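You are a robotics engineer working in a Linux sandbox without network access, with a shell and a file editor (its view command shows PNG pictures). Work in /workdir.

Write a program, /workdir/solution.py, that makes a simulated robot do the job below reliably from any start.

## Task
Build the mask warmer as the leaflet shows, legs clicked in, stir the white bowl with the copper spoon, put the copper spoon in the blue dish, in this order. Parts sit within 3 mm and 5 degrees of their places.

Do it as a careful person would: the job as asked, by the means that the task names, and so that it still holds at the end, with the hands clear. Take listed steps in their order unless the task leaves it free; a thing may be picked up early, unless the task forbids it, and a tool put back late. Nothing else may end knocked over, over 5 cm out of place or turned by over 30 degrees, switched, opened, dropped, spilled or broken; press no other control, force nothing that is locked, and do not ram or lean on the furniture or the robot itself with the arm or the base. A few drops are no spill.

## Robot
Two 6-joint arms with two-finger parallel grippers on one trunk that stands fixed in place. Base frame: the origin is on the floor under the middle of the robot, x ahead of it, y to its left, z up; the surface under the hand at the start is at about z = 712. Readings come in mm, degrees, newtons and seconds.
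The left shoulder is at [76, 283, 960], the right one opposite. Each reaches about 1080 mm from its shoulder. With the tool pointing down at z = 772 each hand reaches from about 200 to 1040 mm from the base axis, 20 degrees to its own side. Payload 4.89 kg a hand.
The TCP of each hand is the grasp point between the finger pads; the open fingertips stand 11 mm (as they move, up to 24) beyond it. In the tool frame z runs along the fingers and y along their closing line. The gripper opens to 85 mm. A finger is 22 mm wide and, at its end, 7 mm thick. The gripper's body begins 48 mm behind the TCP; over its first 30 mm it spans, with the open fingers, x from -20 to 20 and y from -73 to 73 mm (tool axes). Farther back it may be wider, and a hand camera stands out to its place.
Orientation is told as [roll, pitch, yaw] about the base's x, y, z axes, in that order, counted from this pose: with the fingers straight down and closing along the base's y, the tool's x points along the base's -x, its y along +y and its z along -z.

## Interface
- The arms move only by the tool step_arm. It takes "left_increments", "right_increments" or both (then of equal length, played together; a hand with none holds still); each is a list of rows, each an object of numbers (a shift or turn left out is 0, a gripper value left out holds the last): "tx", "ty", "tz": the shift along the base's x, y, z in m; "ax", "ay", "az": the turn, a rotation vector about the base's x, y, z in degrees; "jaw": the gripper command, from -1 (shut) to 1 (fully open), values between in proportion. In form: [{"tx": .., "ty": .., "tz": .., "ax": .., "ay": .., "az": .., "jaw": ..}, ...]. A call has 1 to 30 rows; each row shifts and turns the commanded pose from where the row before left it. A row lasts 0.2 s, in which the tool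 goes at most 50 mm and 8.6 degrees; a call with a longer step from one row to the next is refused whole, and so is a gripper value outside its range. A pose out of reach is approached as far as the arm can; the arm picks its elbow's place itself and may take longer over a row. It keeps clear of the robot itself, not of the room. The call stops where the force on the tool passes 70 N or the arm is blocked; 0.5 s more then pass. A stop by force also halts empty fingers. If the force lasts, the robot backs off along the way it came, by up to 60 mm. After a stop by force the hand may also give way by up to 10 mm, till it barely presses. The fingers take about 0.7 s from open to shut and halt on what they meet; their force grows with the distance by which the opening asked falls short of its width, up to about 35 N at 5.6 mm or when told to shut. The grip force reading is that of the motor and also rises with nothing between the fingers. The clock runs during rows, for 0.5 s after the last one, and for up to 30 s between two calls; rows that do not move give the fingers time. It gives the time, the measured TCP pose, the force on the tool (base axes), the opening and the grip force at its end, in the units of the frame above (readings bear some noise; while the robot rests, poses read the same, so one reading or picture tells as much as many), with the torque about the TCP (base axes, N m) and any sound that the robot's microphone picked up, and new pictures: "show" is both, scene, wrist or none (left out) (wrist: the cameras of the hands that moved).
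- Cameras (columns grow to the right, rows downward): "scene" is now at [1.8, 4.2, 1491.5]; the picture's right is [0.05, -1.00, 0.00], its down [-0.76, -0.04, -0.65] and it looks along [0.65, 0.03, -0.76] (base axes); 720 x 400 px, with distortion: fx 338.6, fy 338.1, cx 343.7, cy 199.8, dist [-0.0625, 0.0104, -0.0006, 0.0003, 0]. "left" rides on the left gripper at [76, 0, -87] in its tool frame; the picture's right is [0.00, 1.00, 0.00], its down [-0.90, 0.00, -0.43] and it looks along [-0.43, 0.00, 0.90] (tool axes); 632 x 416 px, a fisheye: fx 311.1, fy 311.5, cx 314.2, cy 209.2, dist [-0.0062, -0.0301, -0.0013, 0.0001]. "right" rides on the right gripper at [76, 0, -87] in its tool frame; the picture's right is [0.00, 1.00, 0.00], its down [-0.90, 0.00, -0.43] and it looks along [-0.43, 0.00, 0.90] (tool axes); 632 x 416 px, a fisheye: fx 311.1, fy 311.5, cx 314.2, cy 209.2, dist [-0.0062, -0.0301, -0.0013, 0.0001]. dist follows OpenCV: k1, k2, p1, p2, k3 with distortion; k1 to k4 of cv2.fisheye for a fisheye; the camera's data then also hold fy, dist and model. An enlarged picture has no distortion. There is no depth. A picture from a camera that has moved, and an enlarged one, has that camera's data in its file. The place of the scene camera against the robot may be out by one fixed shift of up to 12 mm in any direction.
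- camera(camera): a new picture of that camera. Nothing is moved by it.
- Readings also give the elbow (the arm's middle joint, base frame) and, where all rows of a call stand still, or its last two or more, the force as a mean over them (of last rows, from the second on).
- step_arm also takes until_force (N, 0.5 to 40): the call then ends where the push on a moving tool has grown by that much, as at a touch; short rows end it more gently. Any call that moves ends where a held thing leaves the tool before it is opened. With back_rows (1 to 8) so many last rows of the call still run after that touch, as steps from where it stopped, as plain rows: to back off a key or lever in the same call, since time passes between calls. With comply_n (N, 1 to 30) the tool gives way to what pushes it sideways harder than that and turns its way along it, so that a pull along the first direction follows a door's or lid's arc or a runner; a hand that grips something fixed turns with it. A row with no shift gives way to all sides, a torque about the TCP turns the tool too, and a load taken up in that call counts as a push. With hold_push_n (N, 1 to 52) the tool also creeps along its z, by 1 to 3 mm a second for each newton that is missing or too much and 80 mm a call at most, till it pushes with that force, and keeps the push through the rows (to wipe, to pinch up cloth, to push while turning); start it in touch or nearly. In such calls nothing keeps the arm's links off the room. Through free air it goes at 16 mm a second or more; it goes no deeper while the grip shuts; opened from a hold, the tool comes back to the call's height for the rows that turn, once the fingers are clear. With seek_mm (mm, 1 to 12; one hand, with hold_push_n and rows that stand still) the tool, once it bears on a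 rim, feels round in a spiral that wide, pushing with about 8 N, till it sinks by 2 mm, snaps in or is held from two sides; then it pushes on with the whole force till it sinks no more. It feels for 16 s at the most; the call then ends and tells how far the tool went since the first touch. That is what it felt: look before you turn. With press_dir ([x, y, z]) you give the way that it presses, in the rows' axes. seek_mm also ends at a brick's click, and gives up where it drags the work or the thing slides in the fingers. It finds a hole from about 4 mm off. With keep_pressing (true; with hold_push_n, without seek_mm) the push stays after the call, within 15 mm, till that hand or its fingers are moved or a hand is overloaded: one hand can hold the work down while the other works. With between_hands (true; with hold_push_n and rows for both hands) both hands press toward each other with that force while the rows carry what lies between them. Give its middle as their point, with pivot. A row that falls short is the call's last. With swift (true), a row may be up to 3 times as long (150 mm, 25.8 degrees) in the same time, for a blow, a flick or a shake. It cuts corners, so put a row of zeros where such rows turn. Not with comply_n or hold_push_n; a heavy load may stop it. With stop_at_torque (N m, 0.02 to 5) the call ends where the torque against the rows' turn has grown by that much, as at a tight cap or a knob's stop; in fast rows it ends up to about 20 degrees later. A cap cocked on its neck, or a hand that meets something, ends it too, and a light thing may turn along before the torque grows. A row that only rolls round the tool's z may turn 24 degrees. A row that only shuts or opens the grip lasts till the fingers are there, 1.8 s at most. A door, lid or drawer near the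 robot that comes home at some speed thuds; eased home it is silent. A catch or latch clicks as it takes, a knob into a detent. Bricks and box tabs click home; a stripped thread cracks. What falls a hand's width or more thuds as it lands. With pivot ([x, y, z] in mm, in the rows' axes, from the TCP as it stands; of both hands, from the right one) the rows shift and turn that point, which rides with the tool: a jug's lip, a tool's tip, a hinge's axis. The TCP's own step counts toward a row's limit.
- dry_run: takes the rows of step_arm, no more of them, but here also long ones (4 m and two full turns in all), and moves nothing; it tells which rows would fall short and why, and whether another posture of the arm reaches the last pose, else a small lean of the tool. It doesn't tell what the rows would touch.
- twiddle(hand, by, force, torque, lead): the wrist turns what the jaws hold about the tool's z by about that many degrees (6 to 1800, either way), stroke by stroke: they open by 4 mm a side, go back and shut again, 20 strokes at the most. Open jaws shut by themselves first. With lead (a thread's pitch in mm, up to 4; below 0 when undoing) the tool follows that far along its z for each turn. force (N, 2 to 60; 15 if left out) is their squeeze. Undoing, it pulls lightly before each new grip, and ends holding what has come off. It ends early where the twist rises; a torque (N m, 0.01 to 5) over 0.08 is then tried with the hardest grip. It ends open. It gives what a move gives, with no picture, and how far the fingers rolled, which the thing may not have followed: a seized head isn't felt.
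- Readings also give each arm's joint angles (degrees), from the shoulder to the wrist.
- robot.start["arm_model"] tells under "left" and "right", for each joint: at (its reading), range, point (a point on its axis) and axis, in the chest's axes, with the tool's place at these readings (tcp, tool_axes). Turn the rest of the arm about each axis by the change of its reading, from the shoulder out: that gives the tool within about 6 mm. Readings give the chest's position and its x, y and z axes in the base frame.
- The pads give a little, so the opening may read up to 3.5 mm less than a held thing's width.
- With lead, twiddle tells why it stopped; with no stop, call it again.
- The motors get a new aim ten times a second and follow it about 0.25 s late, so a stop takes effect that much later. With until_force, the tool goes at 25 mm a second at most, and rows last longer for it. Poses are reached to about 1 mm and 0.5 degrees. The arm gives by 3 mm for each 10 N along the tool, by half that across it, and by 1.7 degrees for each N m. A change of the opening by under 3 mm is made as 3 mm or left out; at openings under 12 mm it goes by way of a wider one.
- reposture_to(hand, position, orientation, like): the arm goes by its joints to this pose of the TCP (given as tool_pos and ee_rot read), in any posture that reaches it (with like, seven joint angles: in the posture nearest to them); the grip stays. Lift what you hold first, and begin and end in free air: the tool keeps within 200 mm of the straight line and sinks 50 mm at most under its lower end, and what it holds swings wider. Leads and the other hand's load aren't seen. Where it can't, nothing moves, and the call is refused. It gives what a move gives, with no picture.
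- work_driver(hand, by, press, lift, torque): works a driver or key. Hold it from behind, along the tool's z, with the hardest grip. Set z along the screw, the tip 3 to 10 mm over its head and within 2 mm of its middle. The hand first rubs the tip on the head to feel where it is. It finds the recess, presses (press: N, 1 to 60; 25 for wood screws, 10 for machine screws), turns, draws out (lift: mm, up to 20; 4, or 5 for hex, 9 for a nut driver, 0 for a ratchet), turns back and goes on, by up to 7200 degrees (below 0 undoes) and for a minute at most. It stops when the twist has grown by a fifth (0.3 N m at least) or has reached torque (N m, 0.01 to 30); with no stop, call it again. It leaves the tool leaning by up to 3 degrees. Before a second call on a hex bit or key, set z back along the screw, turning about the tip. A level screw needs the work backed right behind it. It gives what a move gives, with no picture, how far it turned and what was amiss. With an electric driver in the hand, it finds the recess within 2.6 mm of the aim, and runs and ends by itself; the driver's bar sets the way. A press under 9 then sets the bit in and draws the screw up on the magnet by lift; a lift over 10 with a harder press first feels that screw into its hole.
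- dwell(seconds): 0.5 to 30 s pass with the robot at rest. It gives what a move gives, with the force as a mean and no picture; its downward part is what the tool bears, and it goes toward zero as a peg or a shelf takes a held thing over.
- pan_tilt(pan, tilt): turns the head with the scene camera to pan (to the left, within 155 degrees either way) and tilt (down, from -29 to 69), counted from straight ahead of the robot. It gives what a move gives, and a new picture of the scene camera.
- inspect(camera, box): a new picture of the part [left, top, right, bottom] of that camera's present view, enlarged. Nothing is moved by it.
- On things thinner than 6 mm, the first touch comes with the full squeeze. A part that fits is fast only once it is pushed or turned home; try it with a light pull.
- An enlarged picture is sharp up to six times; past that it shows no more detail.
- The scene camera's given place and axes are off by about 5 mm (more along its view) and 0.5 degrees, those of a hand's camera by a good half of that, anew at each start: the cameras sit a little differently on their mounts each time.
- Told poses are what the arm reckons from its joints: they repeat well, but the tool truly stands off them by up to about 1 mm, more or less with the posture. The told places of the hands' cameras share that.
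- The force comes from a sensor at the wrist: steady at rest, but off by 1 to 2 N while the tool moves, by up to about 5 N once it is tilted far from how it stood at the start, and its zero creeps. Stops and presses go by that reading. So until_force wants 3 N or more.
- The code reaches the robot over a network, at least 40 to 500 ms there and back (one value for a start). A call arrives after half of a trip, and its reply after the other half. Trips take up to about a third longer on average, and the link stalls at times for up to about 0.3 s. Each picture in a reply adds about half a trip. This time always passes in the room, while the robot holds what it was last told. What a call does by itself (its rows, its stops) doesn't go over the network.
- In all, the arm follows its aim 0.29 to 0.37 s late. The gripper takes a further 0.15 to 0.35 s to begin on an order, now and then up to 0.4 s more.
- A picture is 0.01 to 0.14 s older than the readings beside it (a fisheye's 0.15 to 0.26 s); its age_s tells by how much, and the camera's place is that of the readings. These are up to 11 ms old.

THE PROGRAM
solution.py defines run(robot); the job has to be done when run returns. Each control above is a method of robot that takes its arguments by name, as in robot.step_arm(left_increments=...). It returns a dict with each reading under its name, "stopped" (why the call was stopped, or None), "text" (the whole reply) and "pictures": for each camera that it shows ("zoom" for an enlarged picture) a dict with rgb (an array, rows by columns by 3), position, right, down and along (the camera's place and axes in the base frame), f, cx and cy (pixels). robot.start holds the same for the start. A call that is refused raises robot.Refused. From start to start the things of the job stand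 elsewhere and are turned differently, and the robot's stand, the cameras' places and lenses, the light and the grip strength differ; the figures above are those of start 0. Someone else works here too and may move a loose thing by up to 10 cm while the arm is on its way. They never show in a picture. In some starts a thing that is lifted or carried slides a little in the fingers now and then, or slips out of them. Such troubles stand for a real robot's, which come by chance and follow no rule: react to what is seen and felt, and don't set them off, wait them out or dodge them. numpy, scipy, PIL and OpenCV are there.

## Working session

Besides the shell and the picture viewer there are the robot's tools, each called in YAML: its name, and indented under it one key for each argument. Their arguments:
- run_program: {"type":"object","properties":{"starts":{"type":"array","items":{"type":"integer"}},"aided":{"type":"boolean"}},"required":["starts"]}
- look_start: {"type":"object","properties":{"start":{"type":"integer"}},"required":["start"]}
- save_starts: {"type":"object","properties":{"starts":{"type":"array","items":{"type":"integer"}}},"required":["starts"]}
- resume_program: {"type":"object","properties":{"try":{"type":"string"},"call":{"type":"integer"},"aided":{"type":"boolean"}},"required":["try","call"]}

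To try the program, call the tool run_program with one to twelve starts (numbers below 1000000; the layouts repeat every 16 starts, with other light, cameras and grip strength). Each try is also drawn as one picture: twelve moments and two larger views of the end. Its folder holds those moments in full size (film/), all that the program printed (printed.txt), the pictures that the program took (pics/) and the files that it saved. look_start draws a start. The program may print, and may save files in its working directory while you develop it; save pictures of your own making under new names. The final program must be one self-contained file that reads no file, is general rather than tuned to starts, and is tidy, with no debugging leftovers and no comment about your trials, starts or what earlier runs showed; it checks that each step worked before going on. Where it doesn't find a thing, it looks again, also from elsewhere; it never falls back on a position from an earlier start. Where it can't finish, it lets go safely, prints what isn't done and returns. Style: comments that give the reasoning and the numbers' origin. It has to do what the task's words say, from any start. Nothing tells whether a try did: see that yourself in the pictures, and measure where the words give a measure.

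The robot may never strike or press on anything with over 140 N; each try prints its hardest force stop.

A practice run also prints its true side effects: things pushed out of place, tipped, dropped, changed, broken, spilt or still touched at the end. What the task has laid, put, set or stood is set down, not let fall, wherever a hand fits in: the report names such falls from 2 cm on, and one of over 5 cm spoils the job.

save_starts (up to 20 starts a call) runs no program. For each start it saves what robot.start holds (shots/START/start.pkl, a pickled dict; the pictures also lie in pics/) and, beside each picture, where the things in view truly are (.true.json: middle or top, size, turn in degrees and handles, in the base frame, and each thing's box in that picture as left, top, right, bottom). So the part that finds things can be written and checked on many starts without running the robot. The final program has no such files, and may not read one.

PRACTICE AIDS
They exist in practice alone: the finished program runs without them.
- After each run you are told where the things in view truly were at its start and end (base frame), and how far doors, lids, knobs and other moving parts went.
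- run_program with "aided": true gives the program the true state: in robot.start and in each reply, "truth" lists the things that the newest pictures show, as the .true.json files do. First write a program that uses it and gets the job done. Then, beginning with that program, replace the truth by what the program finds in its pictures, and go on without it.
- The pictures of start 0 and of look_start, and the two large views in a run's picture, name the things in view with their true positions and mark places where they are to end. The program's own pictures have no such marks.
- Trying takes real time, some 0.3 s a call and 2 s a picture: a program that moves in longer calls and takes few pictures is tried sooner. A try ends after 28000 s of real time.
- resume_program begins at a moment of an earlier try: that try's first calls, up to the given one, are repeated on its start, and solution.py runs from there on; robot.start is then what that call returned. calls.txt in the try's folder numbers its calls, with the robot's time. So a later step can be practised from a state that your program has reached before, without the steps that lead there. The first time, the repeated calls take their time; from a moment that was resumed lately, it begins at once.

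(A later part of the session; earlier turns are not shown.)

```bash
cd /workdir/dev; cat p6_job.py; cat dbg.py
```

```text
# ------------------------------------------------------------------ grips

def pinch(point, yaw, lean, width, depth=0.0):
    """The hand with the middle of its pads, depth behind the fingertips, over a point. It is raised
    with the lean, so that the lowest corner of the open fingertips is at that point's height."""
    R = tool(yaw, lean)
    tip = np.add(point, abs(R[2, :2]) @ (11, 16) * UP) + depth * (R[:, 2] - R[2, 2] * UP)
    return pose(tip - fingertip(width) * R[:, 2], R)


class Hold:
    """How a part is taken: the opening that shows it is held, the opening to come and go with,
    and the hand's poses in the part's frame, each with a cost. With feel, the fingertips go
    down till they touch."""

    def __init__(self, width, gap, grips, feel=False):
        self.width, self.gap, self.grips, self.feel = width, gap, grips, feel


YAWS = range(0, 360, 15)


def round_hold(width, height):
    """Across an upright cylinder, with the fingertips at this height."""
    return Hold(width, width + 24, [((lean / 12) ** 2, pinch((0, 0, height), yaw, (0, lean), width, 8))
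                                    for yaw in YAWS for lean in (0, -10, 10, -20, 20, -30)])


def wall_pinch(radius, z, yaw, lean, depth=0.0):
    """Astride a round wall, on the side of the hand's y that the radius's sign gives."""
    return pinch(turn(yaw * UP) @ (0, radius, z), yaw, lean, 5, depth)


HOLDS = {
    # The fingertips end 3 mm over the base once the cup is in its recess, which is 13 mm deep.
    CUP: round_hold(48, 16),
    # Likewise over the cup's rim, which is 26 mm over its floor.
    CANDLE: round_hold(38, 28.5),
    # Low enough for the whole pad to lie on the leg.
    LEG: round_hold(14, 42),
    # By its ring, away from the corners, where the pins come through. The ring is only 13 mm high,
    # so the fingertips stand on the plate and help to keep it level. It has 16 facets, and the corner
    # between two should lie on the deep side of a leaning pad: that makes the 6 degrees.
    PLATE: Hold(5, 20, [((lean / 10) ** 2, wall_pinch(55.7 * side, 5, yaw + 6 * side * np.sign(lean), (0, lean), 6))
                        for yaw in np.arange(0, 360, 22.5) if yaw % 90 != 45
                        for side in (-1, 1) for lean in range(-21, 22, 7)], feel=True),
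    # By its wall, 24 mm deep. The wall and the lip flare by 13 degrees; with the fingers at that
    # slant the bowl hangs level.
    BOWL: Hold(7, 30, [((lean / 8) ** 2, wall_pinch(53.5 * side, 37.5, yaw, (-13 * side, lean)))
                       for yaw in YAWS for side in (-1, 1) for lean in (0, -10, 10)]),
    # By the edges of its handle, where that is wide enough not to roll over. Fingers that point
    # toward the spoon's bowl leave less to turn for stirring, and the camera is best on that side,
    # where it sees the tip. Beside the warmer the hand leans sideways to keep its knuckles off the plate.
    SPOON: Hold(12, 23, [(cost + (side / 7) ** 2 + ((24 - lean) / 6) ** 2,
                          pinch((-50, 0, 0), yaw, (side, way * lean), 12, 6))
                         for cost, yaw, way in ((0, 180, 1), (6, 0, -1))
                         for side in range(-10, 11, 5) for lean in (24, 18, 12, 6)], feel=True),
}


def strain(T):
    """What a pose of the hand costs. With the last joint near 0 the camera is on the robot's
    side, away from the leaflet. Reach is best kept to spare, also for coming down from above."""
    _, span, roll = posture(raised(T, 90))
    return (roll / 70) ** 2 + (max(0, span - 765) / 15) ** 2 if span < 807 and within_reach(T, 10) else np.inf


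def about(T, point, axis):
    """The freedom to turn about an axis through a point, for a shape at T."""
    return np.concatenate([np.cross(np.radians(axis), T[:3, 3] - point), axis])


class Seat:
    """Where a part belongs: the poses that it may have on another thing, into which it sinks by
    depth. Within slack of the bottom it may be let go."""

    def __init__(self, support, poses, depth, slack=3):
        self.support, self.poses, self.depth, self.slack = support, poses, depth, slack


def turns(x, y, z, step=15):
    return [flat(x, y, z, yaw) for yaw in range(0, 360, step)]


# ------------------------------------------------------------------ the job

class NoRoom(Trouble):
    """No grip on a thing is both within reach and clear of the other things."""


class Job(Cell):
    def __init__(self, robot):
        super().__init__(robot)
        self.origin, self.mishaps = None, 0

    def plan(self, thing, seat):
        """The easiest grip on a thing, and the way round in which it is then seated. A thing that
        is in the hand keeps its grip."""
        hold, held = HOLDS[thing.shape], thing is self.load
        grips = [(0, inv(thing.local))] if held else [
            (cost + strain(thing.pose @ grip), grip) for cost, grip in hold.grips]
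        plans = [(cost + strain(seat.support.pose @ local @ grip), grip, local)
                 for cost, grip in grips if cost < np.inf for local in seat.poses]
        for cost, grip, local in sorted(plans, key=lambda p: p[0]):
            if (cost < np.inf and self.clear(seat.support.pose @ local @ grip, hold.gap, [thing, seat.support])
                    and (held or self.clear(thing.pose @ grip, hold.gap, [thing, thing.support]))):
                return grip, local
        raise NoRoom(f"there is no room to handle the {thing.shape.name}")

    def pick(self, thing, seat):
        arm, hold = self.arm, HOLDS[thing.shape]
        self.locate(thing)
        grip, _ = self.plan(thing, seat)
        arm.open(hold.gap)
        lift = thing.top + 15 - apply(thing.pose @ grip, hand_points(hold.gap))[:, 2].min()
        self.travel(raised(thing.pose @ grip, lift))
        if not self.confirm(thing):
            raise Trouble(f"the {thing.shape.name} is no longer there")
        goal = thing.pose @ grip
        arm.move(raised(goal, lift))
        if not arm.lower(raised(goal, 4 if hold.feel else 0), 4, 7) and hold.feel:
            arm.lower(raised(goal, -4), 1.5, 3.5)
        if abs(arm.pose[2, 3] - goal[2, 3]) > 3:
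            raise Trouble(f"the fingers did not get down around the {thing.shape.name}")
        if not self.confirm(thing) or apart(thing.pose @ grip, arm.pose) > 3:
            raise Trouble(f"the {thing.shape.name} is not between the fingers")
        arm.open(0)
        # The pads give, so the opening may read up to 3.5 mm short.
        if not -3.5 < arm.gap - hold.width < 4:
            arm.open(hold.gap)
            raise Trouble(f"the fingers did not shut on the {thing.shape.name}")
        self.origin, self.mishaps = Thing(thing.shape, thing.pose, thing.support), 0
        thing.put(thing.pose, arm)
        # Shutting has drawn it to the middle between the pads.
        thing.local[1, 3] = inv(grip)[1, 3]
        arm.move(raised(arm.pose, 30), 6)
        self.check_load()

    def holding(self):
        return self.load and self.arm.gap > 1.5

    def check_load(self):
        """Measures how the load sits in the fingers, where it may have slid or sagged."""
        thing, hand = self.load, self.arm.pose
        if not self.holding():
            raise Trouble(f"the {thing.shape.name} has slipped out")
        T, pads = thing.pose, apply(hand, (0, 0, fingertip(self.arm.gap) - 8))
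        x, y, z = hand[:3, :3].T
        sag = 3 if thing.shape in (PLATE, BOWL, SPOON) else 0.5
        freedom = [(*(size * axis), 0, 0, 0) for size, axis in ((0.6, x), (0.5, y), (2, UP))]
        freedom += [about(T, pads, axis) for axis in (sag * x, 3 * y, 0.4 * sag * z)]
        view = self.look(thing.middle, thing.shape.radius + thing.shape.height / 2)
        T = self.recognise(view, thing, wide_fit(view, thing.shape, T, freedom), freedom, (1,))
        if T is None:
            raise Trouble(f"the {thing.shape.name} is not in the fingers as it was taken")
        print('   in hand', thing.shape.name, (T[:3,3]-thing.pose[:3,3]).round(1), turn_vector(T@inv(thing.pose))@hand[:3,:3], 'w', self.arm.gap) #DBG
        thing.put(T, self.arm)

    def bring(self, support, local, clearance):
        """Carries the load over a place given in the support's frame, that far above all that
        stands there, and measures both from there."""
        for _ in range(4):
            place = support.pose @ local
            top = max(t.top for t in self.things if t is not self.load and apart(t.pose, place) < 80)
            lift = top + clearance - apply(place, self.load.shape.points)[:, 2].min()
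            self.travel(raised(place @ inv(self.load.local), lift))
            if not self.confirm(support):
                self.locate(support)
                continue
            self.check_load()
            if norm(turn_vector(self.load.pose @ inv(support.pose @ local))) < 3:
                return
        raise Trouble(f"the {self.load.shape.name} could not be brought over its place")

    def line_up(self, place, above):
        """Brings the load exactly over a place. The arm's aim goes in steps of a millimetre and
        half a degree, so what the first move leaves is made up in whole millimetres."""
        arm = self.arm
        arm.move(raised(place @ inv(self.load.local), above), 12)
        miss = np.round(0.9 * (place - self.load.pose)[:2, 3])
        if miss.any():
            arm.move(pose((*miss, 0)) @ arm.pose)

    def click_in(self, place):
        """Pushes a leg home. A light push first sinks a foot that is in its hole, which is 11 mm
        deep. Only one that stays high gets the spiral, which from inside would drag the base about."""
        arm = self.arm
        clicked = arm.push(12)
        if not clicked and self.load.pose[2, 3] - place[2, 3] > 6:
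            arm.ease_off()
            clicked = arm.push(30, seek_mm=4)
        for force in (30, 42):
            if not clicked and self.load.pose[2, 3] - place[2, 3] < 6:
                clicked = arm.push(force)
        arm.ease_off()
        if not clicked:
            raise Trouble("the leg did not click")

    def let_go(self, T, support):
        thing = self.load
        self.arm.open(HOLDS[thing.shape].gap)
        thing.put(T, support)
        self.arm.move(raised(self.arm.pose, 45), 20)

    def set_down(self, seat):
        arm, thing = self.arm, self.load
        _, local = self.plan(thing, seat)
        self.bring(seat.support, local, 15)
        place = seat.support.pose @ local
        self.line_up(place, seat.depth + 5)
        arm.lower(raised(arm.pose, place[2, 3] - thing.pose[2, 3] - 3), 2, 4)

        def high():
            return thing.pose[2, 3] - place[2, 3] > seat.slack

        if thing.shape is LEG:
            self.click_in(place)
        elif high():
            # It may only have slid down in the fingers.
            self.check_load()
            if high():
                arm.push(8, seek_mm=4)
                arm.ease_off()
            if high():
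                raise Trouble(f"the {thing.shape.name} did not go into its place")
        self.let_go(place, seat.support)

    def check_seated(self, thing):
        """The parts of the warmer have to sit within 3 mm and 5 degrees; the spoon has room in its dish."""
        place, play = thing.pose, 3 if thing.shape is SPOON else 1
        self.arm.open(85)
        self.travel(self.viewpoint(thing.middle, 230))
        view = self.look(thing.middle, thing.shape.radius + 40)
        freedom = play * np.diag([2, 2, 1, 2, 2, 2 if thing.shape.period else 0])
        T = self.recognise(view, thing, wide_fit(view, thing.shape, place, freedom, self.solids([thing])), freedom, (1,))
        if T is None or norm(T[:3, 3] - place[:3, 3]) > 3 * play or tilt(T) > 4 * play:
            raise Trouble(f"the {thing.shape.name} does not sit in its place")
        thing.seen_at(flat(*T[:2, 3], place[2, 3], heading(T[:, 0])))

    def put(self, thing, seat):
        if not self.load:
            self.pick(thing, seat)
        self.set_down(seat)
        # A leg's click has told that it is home.
        if thing.shape is not LEG:
            self.check_seated(thing)

    def over_oil(self, bowl):
        """Measures the bowl and the spoon, with the camera looking down past the spoon."""
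        for _ in range(3):
            self.travel(self.viewpoint(bowl.middle, 280))
            if self.confirm(bowl):
                return self.check_load()
            self.locate(bowl)
        raise Trouble("the bowl was not seen from above")

    def specks(self, bowl):
        """The share of the oil's middle that is taken up by pale drops that are not mixed in.
        A drop is 0.8 bluer, in logarithms, than the oil around it and under 21 mm wide."""
        middle = apply(bowl.pose, (0, 0, 22))
        view = self.look(middle, 70)
        pickle.dump(dict(picture=view.picture,camera=view.camera,hand=self.arm.pose,gap=self.arm.gap,bowl=bowl.pose,spoon=self.load.pose),open(f'oil{self.robot._c}.pkl','wb')) #DBG
        ticks = np.arange(-40.0, 41)
        grid = np.stack([*np.meshgrid(ticks, ticks), np.zeros((81, 81))], -1)
        pale = sample(view.logs, view.project(middle + grid)) @ np.float32([-1, 0, 1])
        drops = cv2.morphologyEx(pale, cv2.MORPH_TOPHAT, cv2.getStructuringElement(cv2.MORPH_ELLIPSE, (21, 21)))
        return np.mean(drops[norm(grid, axis=2) < 28] > 0.25)

    def draw_out(self, spoon, warmer):
        """A spoon that lies close along the warmer leaves no room for the knuckles. The hand is
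        thinner the other way, so the open fingers go in behind the handle and draw it 45 mm out."""
        away = np.sign(spoon.pose[:3, 1] @ (spoon.middle - warmer.middle))
        options = [spoon.pose @ pinch((-5, -20 * away, 1), yaw, (0, lean), 55)
                   for yaw in (-90, 90) for lean in (-25, 25)]
        options = [T for T in options if strain(T) < np.inf and self.clear(T, 55, [spoon])]
        if not options:
            raise Trouble("there is no room behind the spoon")
        goal = min(options, key=strain)
        self.arm.open(55)
        self.travel(raised(goal, 40))
        if self.arm.lower(raised(goal, 3), 3, 4):
            raise Trouble("the fingers did not get down behind the spoon")
        self.arm.lower(pose(50 * away * spoon.pose[:3, 1]) @ self.arm.pose, 4, 5)
        spoon.put(pose(45 * away * spoon.pose[:3, 1]) @ spoon.pose, None)

    def go_round(self, spoon, bowl, rounds):
        # Nearly upright, all of the spoon goes round the bowl's middle. Its tip is 4 mm over the
        # bowl's floor, which is 6.5 mm thick, so that it doesn't drag and turn in the fingers.
        upright = pose((2, 0, 10.5), turn((0, 82, 0))) @ pose(-SPOON_SIDE[-1] * (1, 0, 1))
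        grip, local = self.plan(spoon, Seat(bowl, [T @ upright for T in turns(0, 0, 0)], 0))
        middle = bowl.pose @ local @ grip
        self.travel(raised(middle, 75))
        if self.arm.lower(middle, 4, 4):
            raise Trouble("the spoon did not get down into the bowl")
        # The bowl's floor is 47 mm in radius and the spoon 33 mm wide, which leaves 4 mm to the wall.
        done = np.arange(1, rounds * 12 + 1) / 12
        radii = 26 * np.clip(2 * np.minimum(done, rounds - done), 0, 1)
        self.arm.follow([pose(turn(360 * n * UP) @ (r, 0, 0)) @ middle for r, n in zip(radii, done)])
        self.arm.move(raised(middle, 75), 12)

    def stir(self, spoon, bowl, rest):
        if not self.load:
            self.locate(rest.support)
            try:
                self.pick(spoon, rest)
            except NoRoom:
                self.draw_out(spoon, bowl)
                self.pick(spoon, rest)
        self.over_oil(bowl)
        specks = [self.specks(bowl)]
        for bout in range(3):
            self.go_round(spoon, bowl, 17)
            self.over_oil(bowl)
            specks.append(self.specks(bowl))
            print('   specks', np.round(specks, 3).tolist()) #DBG
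            # A pale patch that one more bout leaves as it was is a window's reflection.
            if specks[-1] < 0.02 or (bout and abs(specks[-1] - specks[-2]) < 0.02):
                return
        raise Trouble("the oil is not mixed yet")

    def survey(self):
        Arm(self.robot, "right").move(pose(PARK["right"], tool(-30)))
        overview = self.overview()
        self.things = [Thing(shape, self.guesses(overview, shape)[0])
                       for shape in (BASE, CUP, CANDLE, BLOCK, PLATE, BOWL, SPOON, DISH)]
        block = self.things[3]
        self.things += [Thing(LEG, block.pose @ flat(*slot, 9), block) for slot in SLOTS]

    def measure(self, base):
        self.locate(base)
        self.feel_table(base)
        self.calibrate(base)

    def put_back(self):
        """Sets the load down by feel where it was taken from."""
        goal = self.origin.pose @ inv(self.load.local)
        self.travel(raised(goal, 40))
        self.arm.lower(raised(goal, -15), 2, 4)
        self.let_go(self.origin.pose, self.origin.support)

    def recover(self):
        """Gets the hand back into free air after a trouble. A grip that has failed twice is given up."""
        self.arm.ease_off()
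        if self.load:
            self.arm.open(0)
        if self.load and not self.holding():
            thing = self.load
            if apart(thing.pose, self.origin.pose) < 20:
                thing.put(self.origin.pose, self.origin.support)
            else:
                thing.put(flat(*thing.pose[:2, 3], self.table), None)
        self.arm.move(raised(self.arm.pose, np.clip(self.safe_height(self.arm.pose) - self.arm.pose[2, 3], 0, 100)), 10)
        self.mishaps += 1
        if self.load and self.mishaps >= 2:
            self.put_back()

    def attempt(self, task, step):
        """Tries a step till it works, and tells whether it did."""
        for tries in range(7):
            try:
                if tries:
                    self.recover()
                step()
                return True
            except (Trouble, self.robot.Refused) as trouble:
                print(f"Trouble ({task}): {trouble}")
        return False

    def put_leg(self, legs, base, socket):
        leg = self.load or min((leg for leg in legs if leg.support is not base),
                               key=lambda leg: norm(leg.pose[:3, 3] - SHOULDER))
        self.put(leg, Seat(base, turns(*socket, 9.5), 11))

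    def steps(self):
        """The job, in its order. The seats' heights and depths follow from the parts' sizes."""
        base, cup, candle, _, plate, bowl, spoon, dish, *legs = self.things
        rest = Seat(dish, turns(0, 0, 3.5, 180), 12, slack=8)
        # The far legs go in first, so that the hand need not reach over the others.
        sockets = sorted(SOCKETS, key=lambda s: -norm(apply(base.pose, (*s, 0)) - SHOULDER))
        return [("measure the base", lambda: self.measure(base)),
                ("set the cup in the base", lambda: self.put(cup, Seat(base, turns(0, 0, 7), 13))),
                ("set the candle in the cup", lambda: self.put(candle, Seat(cup, turns(0, 0, 4), 26))),
                *((f"click in leg {n}", functools.partial(self.put_leg, legs, base, socket))
                  for n, socket in enumerate(sockets, 1)),
                ("lay the plate on the legs", lambda: self.put(plate, Seat(base, turns(0, 0, 86, 90), 12))),
                ("set the bowl in the ring", lambda: self.put(bowl, Seat(plate, turns(0, 0, 5), 14, slack=6))),
                ("stir the bowl", lambda: self.stir(spoon, bowl, rest)),
                ("lay the spoon in the dish", lambda: self.put(spoon, rest)),
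                ("check that the warmer still stands", lambda: self.check_seated(bowl))]

    def withdraw(self):
        if self.load:
            self.put_back()
        self.travel(pose(PARK["left"], tool(0)))


def run(robot):
    job = Job(robot)
    if not job.attempt("survey the table", job.survey):
        print("Not done: the whole job.")
        return
    steps = job.steps()
    while steps and job.attempt(*steps[0]):
        steps.pop(0)
    job.attempt("take the hand away", job.withdraw)
    print("Not done: " + "; ".join(task for task, _ in steps) + "." if steps else "The job is done.")


# ===== development only
import time, os, pickle, traceback
_J=[None]; _n=[0]; _log=[]
def _t(): return f"[{_J[0].robot._t:.0f}s c{_J[0].robot._c}]"
def _p(T): return f"({T[0,3]:.1f},{T[1,3]:.1f},{T[2,3]:.1f} y{heading(T[:,0]):.1f} t{tilt(T):.1f})"
def _draw(v,sh,T,others):
    im=np.uint8(v.picture['rgb'])[...,::-1].copy()
    m=edge_matches(v,sh,T,1.0,others)
    if len(m[0]):
        px=v.project(apply(T,m[0])); ok=m[3]&(abs(((px-m[1])*m[2]).sum(1))<max(1.2,.5/v.pixel(T[:3,3])))
        for p,k in zip(px,ok): cv2.circle(im,tuple(np.int32(p*4)),4,(0,255,0) if k else (255,0,255),-1,cv2.LINE_AA,2)
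    return im
_rec=Cell.recognise
def _recognise(self,view,thing,T,freedom,*a,**k):
    import sys
    who=sys._getframe(1).f_code.co_name
    r=_rec(self,view,thing,T,freedom,*a,**k); others=self.solids(but=[thing])
    F=r if r is not None else fit(view,thing.shape,T,freedom,others)
    sh,c=agreement(view,thing.shape,F,others); _n[0]+=1
    print(_t(),f"#{_n[0]} {who} {thing.shape.name} {'ok' if r is not None else 'NO'} {_p(F)} d={(F[:3,3]-T[:3,3]).round(1)} r={turn_vector(F@inv(T)).round(1)} ag={sh:.2f}/{c} col={colour_share(view,thing.shape,F,others):.2f}")
    cv2.imwrite(f"ov{_n[0]:03d}.jpg",_draw(view,thing.shape,F,others))
    pickle.dump(dict(picture=dict(view.picture,rgb=cv2.imencode('.jpg',np.uint8(view.picture['rgb']),[1,97])[1]),camera=view.camera,hand=self.arm.pose,gap=self.arm.gap,name=thing.shape.name,T=T,F=F,freedom=np.array(freedom,float),things=[(t.shape.name,t.pose) for t in self.things if t is not thing]),open(f"rec{_n[0]:03d}.pkl",'wb'))
    return r
Cell.recognise=_recognise
_init=Trouble.__init__
def _tinit(self,*a): _init(self,*a); print(_t(),'TROUBLE',str(a[0])[:330])
Trouble.__init__=_tinit
def _wrap(cls,name,after):
    f=getattr(cls,name)
    def g(self,*a,**k):
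        r=f(self,*a,**k); print(_t(),name,after(self,r,*a)); return r
    setattr(cls,name,g)
_wrap(Cell,'calibrate',lambda s,r,*a:(s.mount_error.round(2),_p(a[0].pose)))
_wrap(Cell,'feel_table',lambda s,r,*a:round(s.table,2))
_wrap(Job,'plan',lambda s,r,th,su,*a:(th.shape.name,'pick',np.round(posture(th.pose@r[0])),'lean',round(180-tilt(th.pose@r[0])),'place',np.round(posture(su.support.pose@r[1]@r[0]))))
_wrap(Job,'line_up',lambda s,r,pl,*a:(s.load.pose[:3,3]-pl[:3,3]).round(2))
_wrap(Arm,'lower',lambda s,r,g,*a:(r,(s.pose[:3,3]-g[:3,3]).round(1),s.reply['left_ft_force'],_p(_J[0].load.pose) if _J[0].load else ''))
_wrap(Arm,'ease_off',lambda s,r:(s.reply['left_tool_pos'],s.reply['left_ft_force']))
class _Robot:
    def __init__(s,r): s._r=r; s._t=0; s._c=0; s.start=r.start; s.Refused=r.Refused
    def __getattr__(s,n):
        f=getattr(s._r,n)
        def g(**k):
            r=f(**k); s._c+=1; s._t=r.get('time_s',s._t)
            if n=='step_arm':
                ex=[l[:260] for l in r['text'].split('\n') if not l.startswith(('left','right','time_s','chest','head pan','truth')) and 'the force on the tool changed' not in l and l.strip()]
                rows=k.get('left_increments',[{}])
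                if ex or 'hold_push_n' in k or rows[0].get('jaw')==-1: print(_t(),'   ',r['left_tool_pos'],'w',r['left_grip_width'],'g',r['left_grip_force'],'F',r['left_ft_force'],ex)
            return r
        return g
_jinit=Job.__init__
def _ji(self,robot): _J[0]=self; _jinit(self,robot)
Job.__init__=_ji
_run=run
def run(robot):
    import sys,io,contextlib
    np.set_printoptions(suppress=True,precision=1,linewidth=200)
    t0=time.process_time(); out=io.StringIO()
    with contextlib.redirect_stdout(out):
        try: _run(_Robot(robot))
        except Exception: print(traceback.format_exc()[-900:])
    open('log.txt','w').write(out.getvalue())
    L=out.getvalue().strip().split('\n')
    print('cpu',round(time.process_time()-t0),[l.replace('TROUBLE ','')[:75] for l in L if 'TROUBLE' in l][:7],'|',L[-1][:100])
```

```bash
cd /workdir/dev; cat t10.py; echo ------; cat t11.py; echo ------; cat h.py; echo -----; cat t6.py; echo ----; ls ../shots | head -50; ls ..
```

```text
exec(open('h.py').read())
LAY=json.load(open('layouts.json'))
from multiprocessing import Pool
def one(r):
    s=int(r.split('start')[1]); L=LAY[s%16]
    fs=sorted(glob.glob(r+'/pics/*_zoom.png'))[:4]
    ov=View(stitched([pic(f[:-4]) for f in fs])); out=[]
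    for sh,k in ((BASE,'base'),(CUP,'cup'),(CANDLE,'candle'),(BLOCK,'block'),(PLATE,'plate'),(BOWL,'bowl'),(SPOON,'spoon'),(DISH,'dish')):
        if not L.get(k): continue
        found=search(ov,sh,np.array([700,0,712.]),480,2.5 if sh.period else 2,8)
        fr=[*np.diag([10,10,0,0,0,6.])[[0,1,5]],(0,0,8,0,0,0)]
        m=[(sc,agreement(ov,sh,fit(ov,sh,T,fr))[0],norm(T[:2,3]-L[k][:2])<25,T) for sc,T in found]
        t=max([(a*b,a,b) for a,b,c,_ in m if c],default=(0,0,0)); f=max([(a*b,a,b,tuple(T[:2,3].round())) for a,b,c,T in m if not c])
        if t[0]<1.35*f[0]: out.append(f"{k} true {t[1]:.2f}x{t[2]:.2f} false {f[1]:.2f}x{f[2]:.2f} at {f[3][0]:.0f},{f[3][1]:.0f}")
    return s,out
cv2.setNumThreads(1)
with Pool(4) as p:
    for s,o in p.imap(one,sorted(glob.glob('/workdir/runs/03[4568]_*'))):
        if o: print(s,o)
------
exec(open('h.py').read())
LAY=json.load(open('layouts.json')); ims=[]
for r,p in (('035_start53',(1028,375)),('038_start41',(1000,305)),('038_start49',(948,415)),('038_start50',(780,155))):
    s=int(r.split('start')[1]); L=LAY[s%16]
    ov=View(stitched([pic(f[:-4]) for f in sorted(glob.glob('../runs/'+r+'/pics/*_zoom.png'))[:4]]))
    found=search(ov,SPOON,np.array([700,0,712.]),480,2.5,8); fr=[*on_table(SPOON),(0,0,8,0,0,0)]
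    for q in (p,L['spoon'][:2]):
        T=fit(ov,SPOON,min(found,key=lambda f:norm(f[1][:2,3]-q))[1],fr)
        im=draw(ov,[(SPOON,T)],2); c=(ov.project(T[:3,3])*2).astype(int); ims.append(im[max(0,c[1]-130):c[1]+130,max(0,c[0]-195):c[0]+195])
sheet(ims,4,w=390)
------
import pickle,glob,json,time,sys
for f in ('p1_geom','p2_shapes','p3_vision','p4_arm','p5_world','p6_job'): exec(open(f'/workdir/dev/{f}.py').read())
np.set_printoptions(suppress=True,linewidth=200,precision=2)
SH={s.name:s for s in (BASE,CUP,CANDLE,BLOCK,PLATE,BOWL,SPOON,DISH,LEG)}
def P(T): return f"({T[0,3]:.1f},{T[1,3]:.1f},{T[2,3]:.1f} y{heading(T[:,0]):.1f} t{tilt(T):.1f})"
def pic(path):
    d=json.load(open(path+'.json')); d['rgb']=cv2.imread(path+'.png')[...,::-1].copy(); return d
def rec(run,n):
    """view, shape, T, freedom, others, hand, gap of a recognise call"""
    d=pickle.load(open(glob.glob(f'/workdir/runs/{run}*/rec{n:03d}.pkl')[0],'rb'))
    d['picture']['rgb']=cv2.imdecode(d['picture']['rgb'],1)
    v=View(d['picture'],[(d['hand'],hand_solids(d['gap']))]); v.camera=d['camera']
    d['view']=v; d['shape']=SH[d['name']]; d['others']=[(T,SH[n].solids) for n,T in d['things']]
    return d
def draw(v,items,scale=1):
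    im=cv2.resize(np.uint8(v.picture['rgb'])[...,::-1],None,fx=scale,fy=scale,interpolation=cv2.INTER_CUBIC).copy()
    for sh,T,*o in items:
        o=o[0] if o else ()
        m=edge_matches(v,sh,T,1.0,o)
        if not len(m[0]): continue
        px=v.project(apply(T,m[0])); ok=m[3]&(abs(((px-m[1])*m[2]).sum(1))<max(1.2,.5/v.pixel(T[:3,3])))
        for p,k in zip(px,ok): cv2.circle(im,tuple(np.int32(((p+.5)*scale-.5)*4)),4,(0,255,0) if k else (255,0,255),-1,cv2.LINE_AA,2)
    return im
def sheet(ims,cols,out='/tmp/a.png',w=None):
    w=w or ims[0].shape[1]
    a=[cv2.resize(i,(w,int(i.shape[0]*w/i.shape[1])),interpolation=cv2.INTER_AREA) for i in ims]; rows=[]
    for i in range(0,len(a),cols):
        r=a[i:i+cols]; h=max(x.shape[0] for x in r)
        rows.append(np.hstack([np.pad(x,((0,h-x.shape[0]),(0,0),(0,0))) for x in r]+[np.zeros((h,w,3),np.uint8)]*(cols-len(r))))
    cv2.imwrite(out,np.vstack(rows))
-----
exec(open('h.py').read())
LAY=json.load(open('layouts.json'))
class A: gap=9
d=pickle.load(open('/workdir/shots/0/start.pkl','rb'))
class R: start=d
for i,L in enumerate(LAY):
    T={k:flat(v[0],v[1],712,v[2]) for k,v in L.items() if v}
    j=Job(R)
    base=Thing(BASE,T['base']); plate=Thing(PLATE,raised(T['base'],86),base); bowl=Thing(BOWL,raised(T['base'],91),plate)
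    spoon=Thing(SPOON,T['spoon']); dish=Thing(DISH,T['dish']); j.things=[base,plate,bowl,spoon,dish]+[Thing(LEG,T['base']@flat(*s,9.5),base) for s in SOCKETS]
    try: g,seat=j.plan(spoon,Seat(dish,turns(0,0,3,180),12))
    except NoRoom:
        away = np.sign(spoon.pose[:3, 1] @ (spoon.middle - bowl.middle))
        print([(round(strain(T),1),j.clear(T,55,[spoon])) for T in [spoon.pose @ pinch((-5, -20 * away, 1), yaw, (0, lean), 55) for yaw in (-90, 90) for lean in (-25, 25)]])
        spoon.put(pose(45 * away * spoon.pose[:3, 1]) @ spoon.pose, None); g,seat=j.plan(spoon,Seat(dish,turns(0,0,3,180),12))
    spoon.support=j.arm; spoon.local=inv(g)
    V=j.viewpoint(bowl.middle,280); eye=(V@j.mount)[:3,3]-bowl.middle
    print(i,g[:3,2].round(2),np.round(posture(V)),round(180-tilt(V)),eye.round(),round(np.degrees(np.arccos(eye[2]/norm(eye)))))
    up=pose((2,0,10.5),turn((0,82,0)))@pose(-SPOON_SIDE[-1]*(1,0,1))
    _,loc=j.plan(spoon,Seat(bowl,[T@up for T in turns(0,0,0)],0)); M=bowl.pose@loc@g
    print('      stir',np.round(posture(M)),'max on way',round(max(posture(T)[1] for T in route(V,raised(M,75),30))),'dish',np.round(posture(dish.pose@seat@g)))
----
0
1
10
11
12
13
14
15
2
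3
4
5
6
7
8
9
dev
pics
runs
shots
solution.py
start0
```

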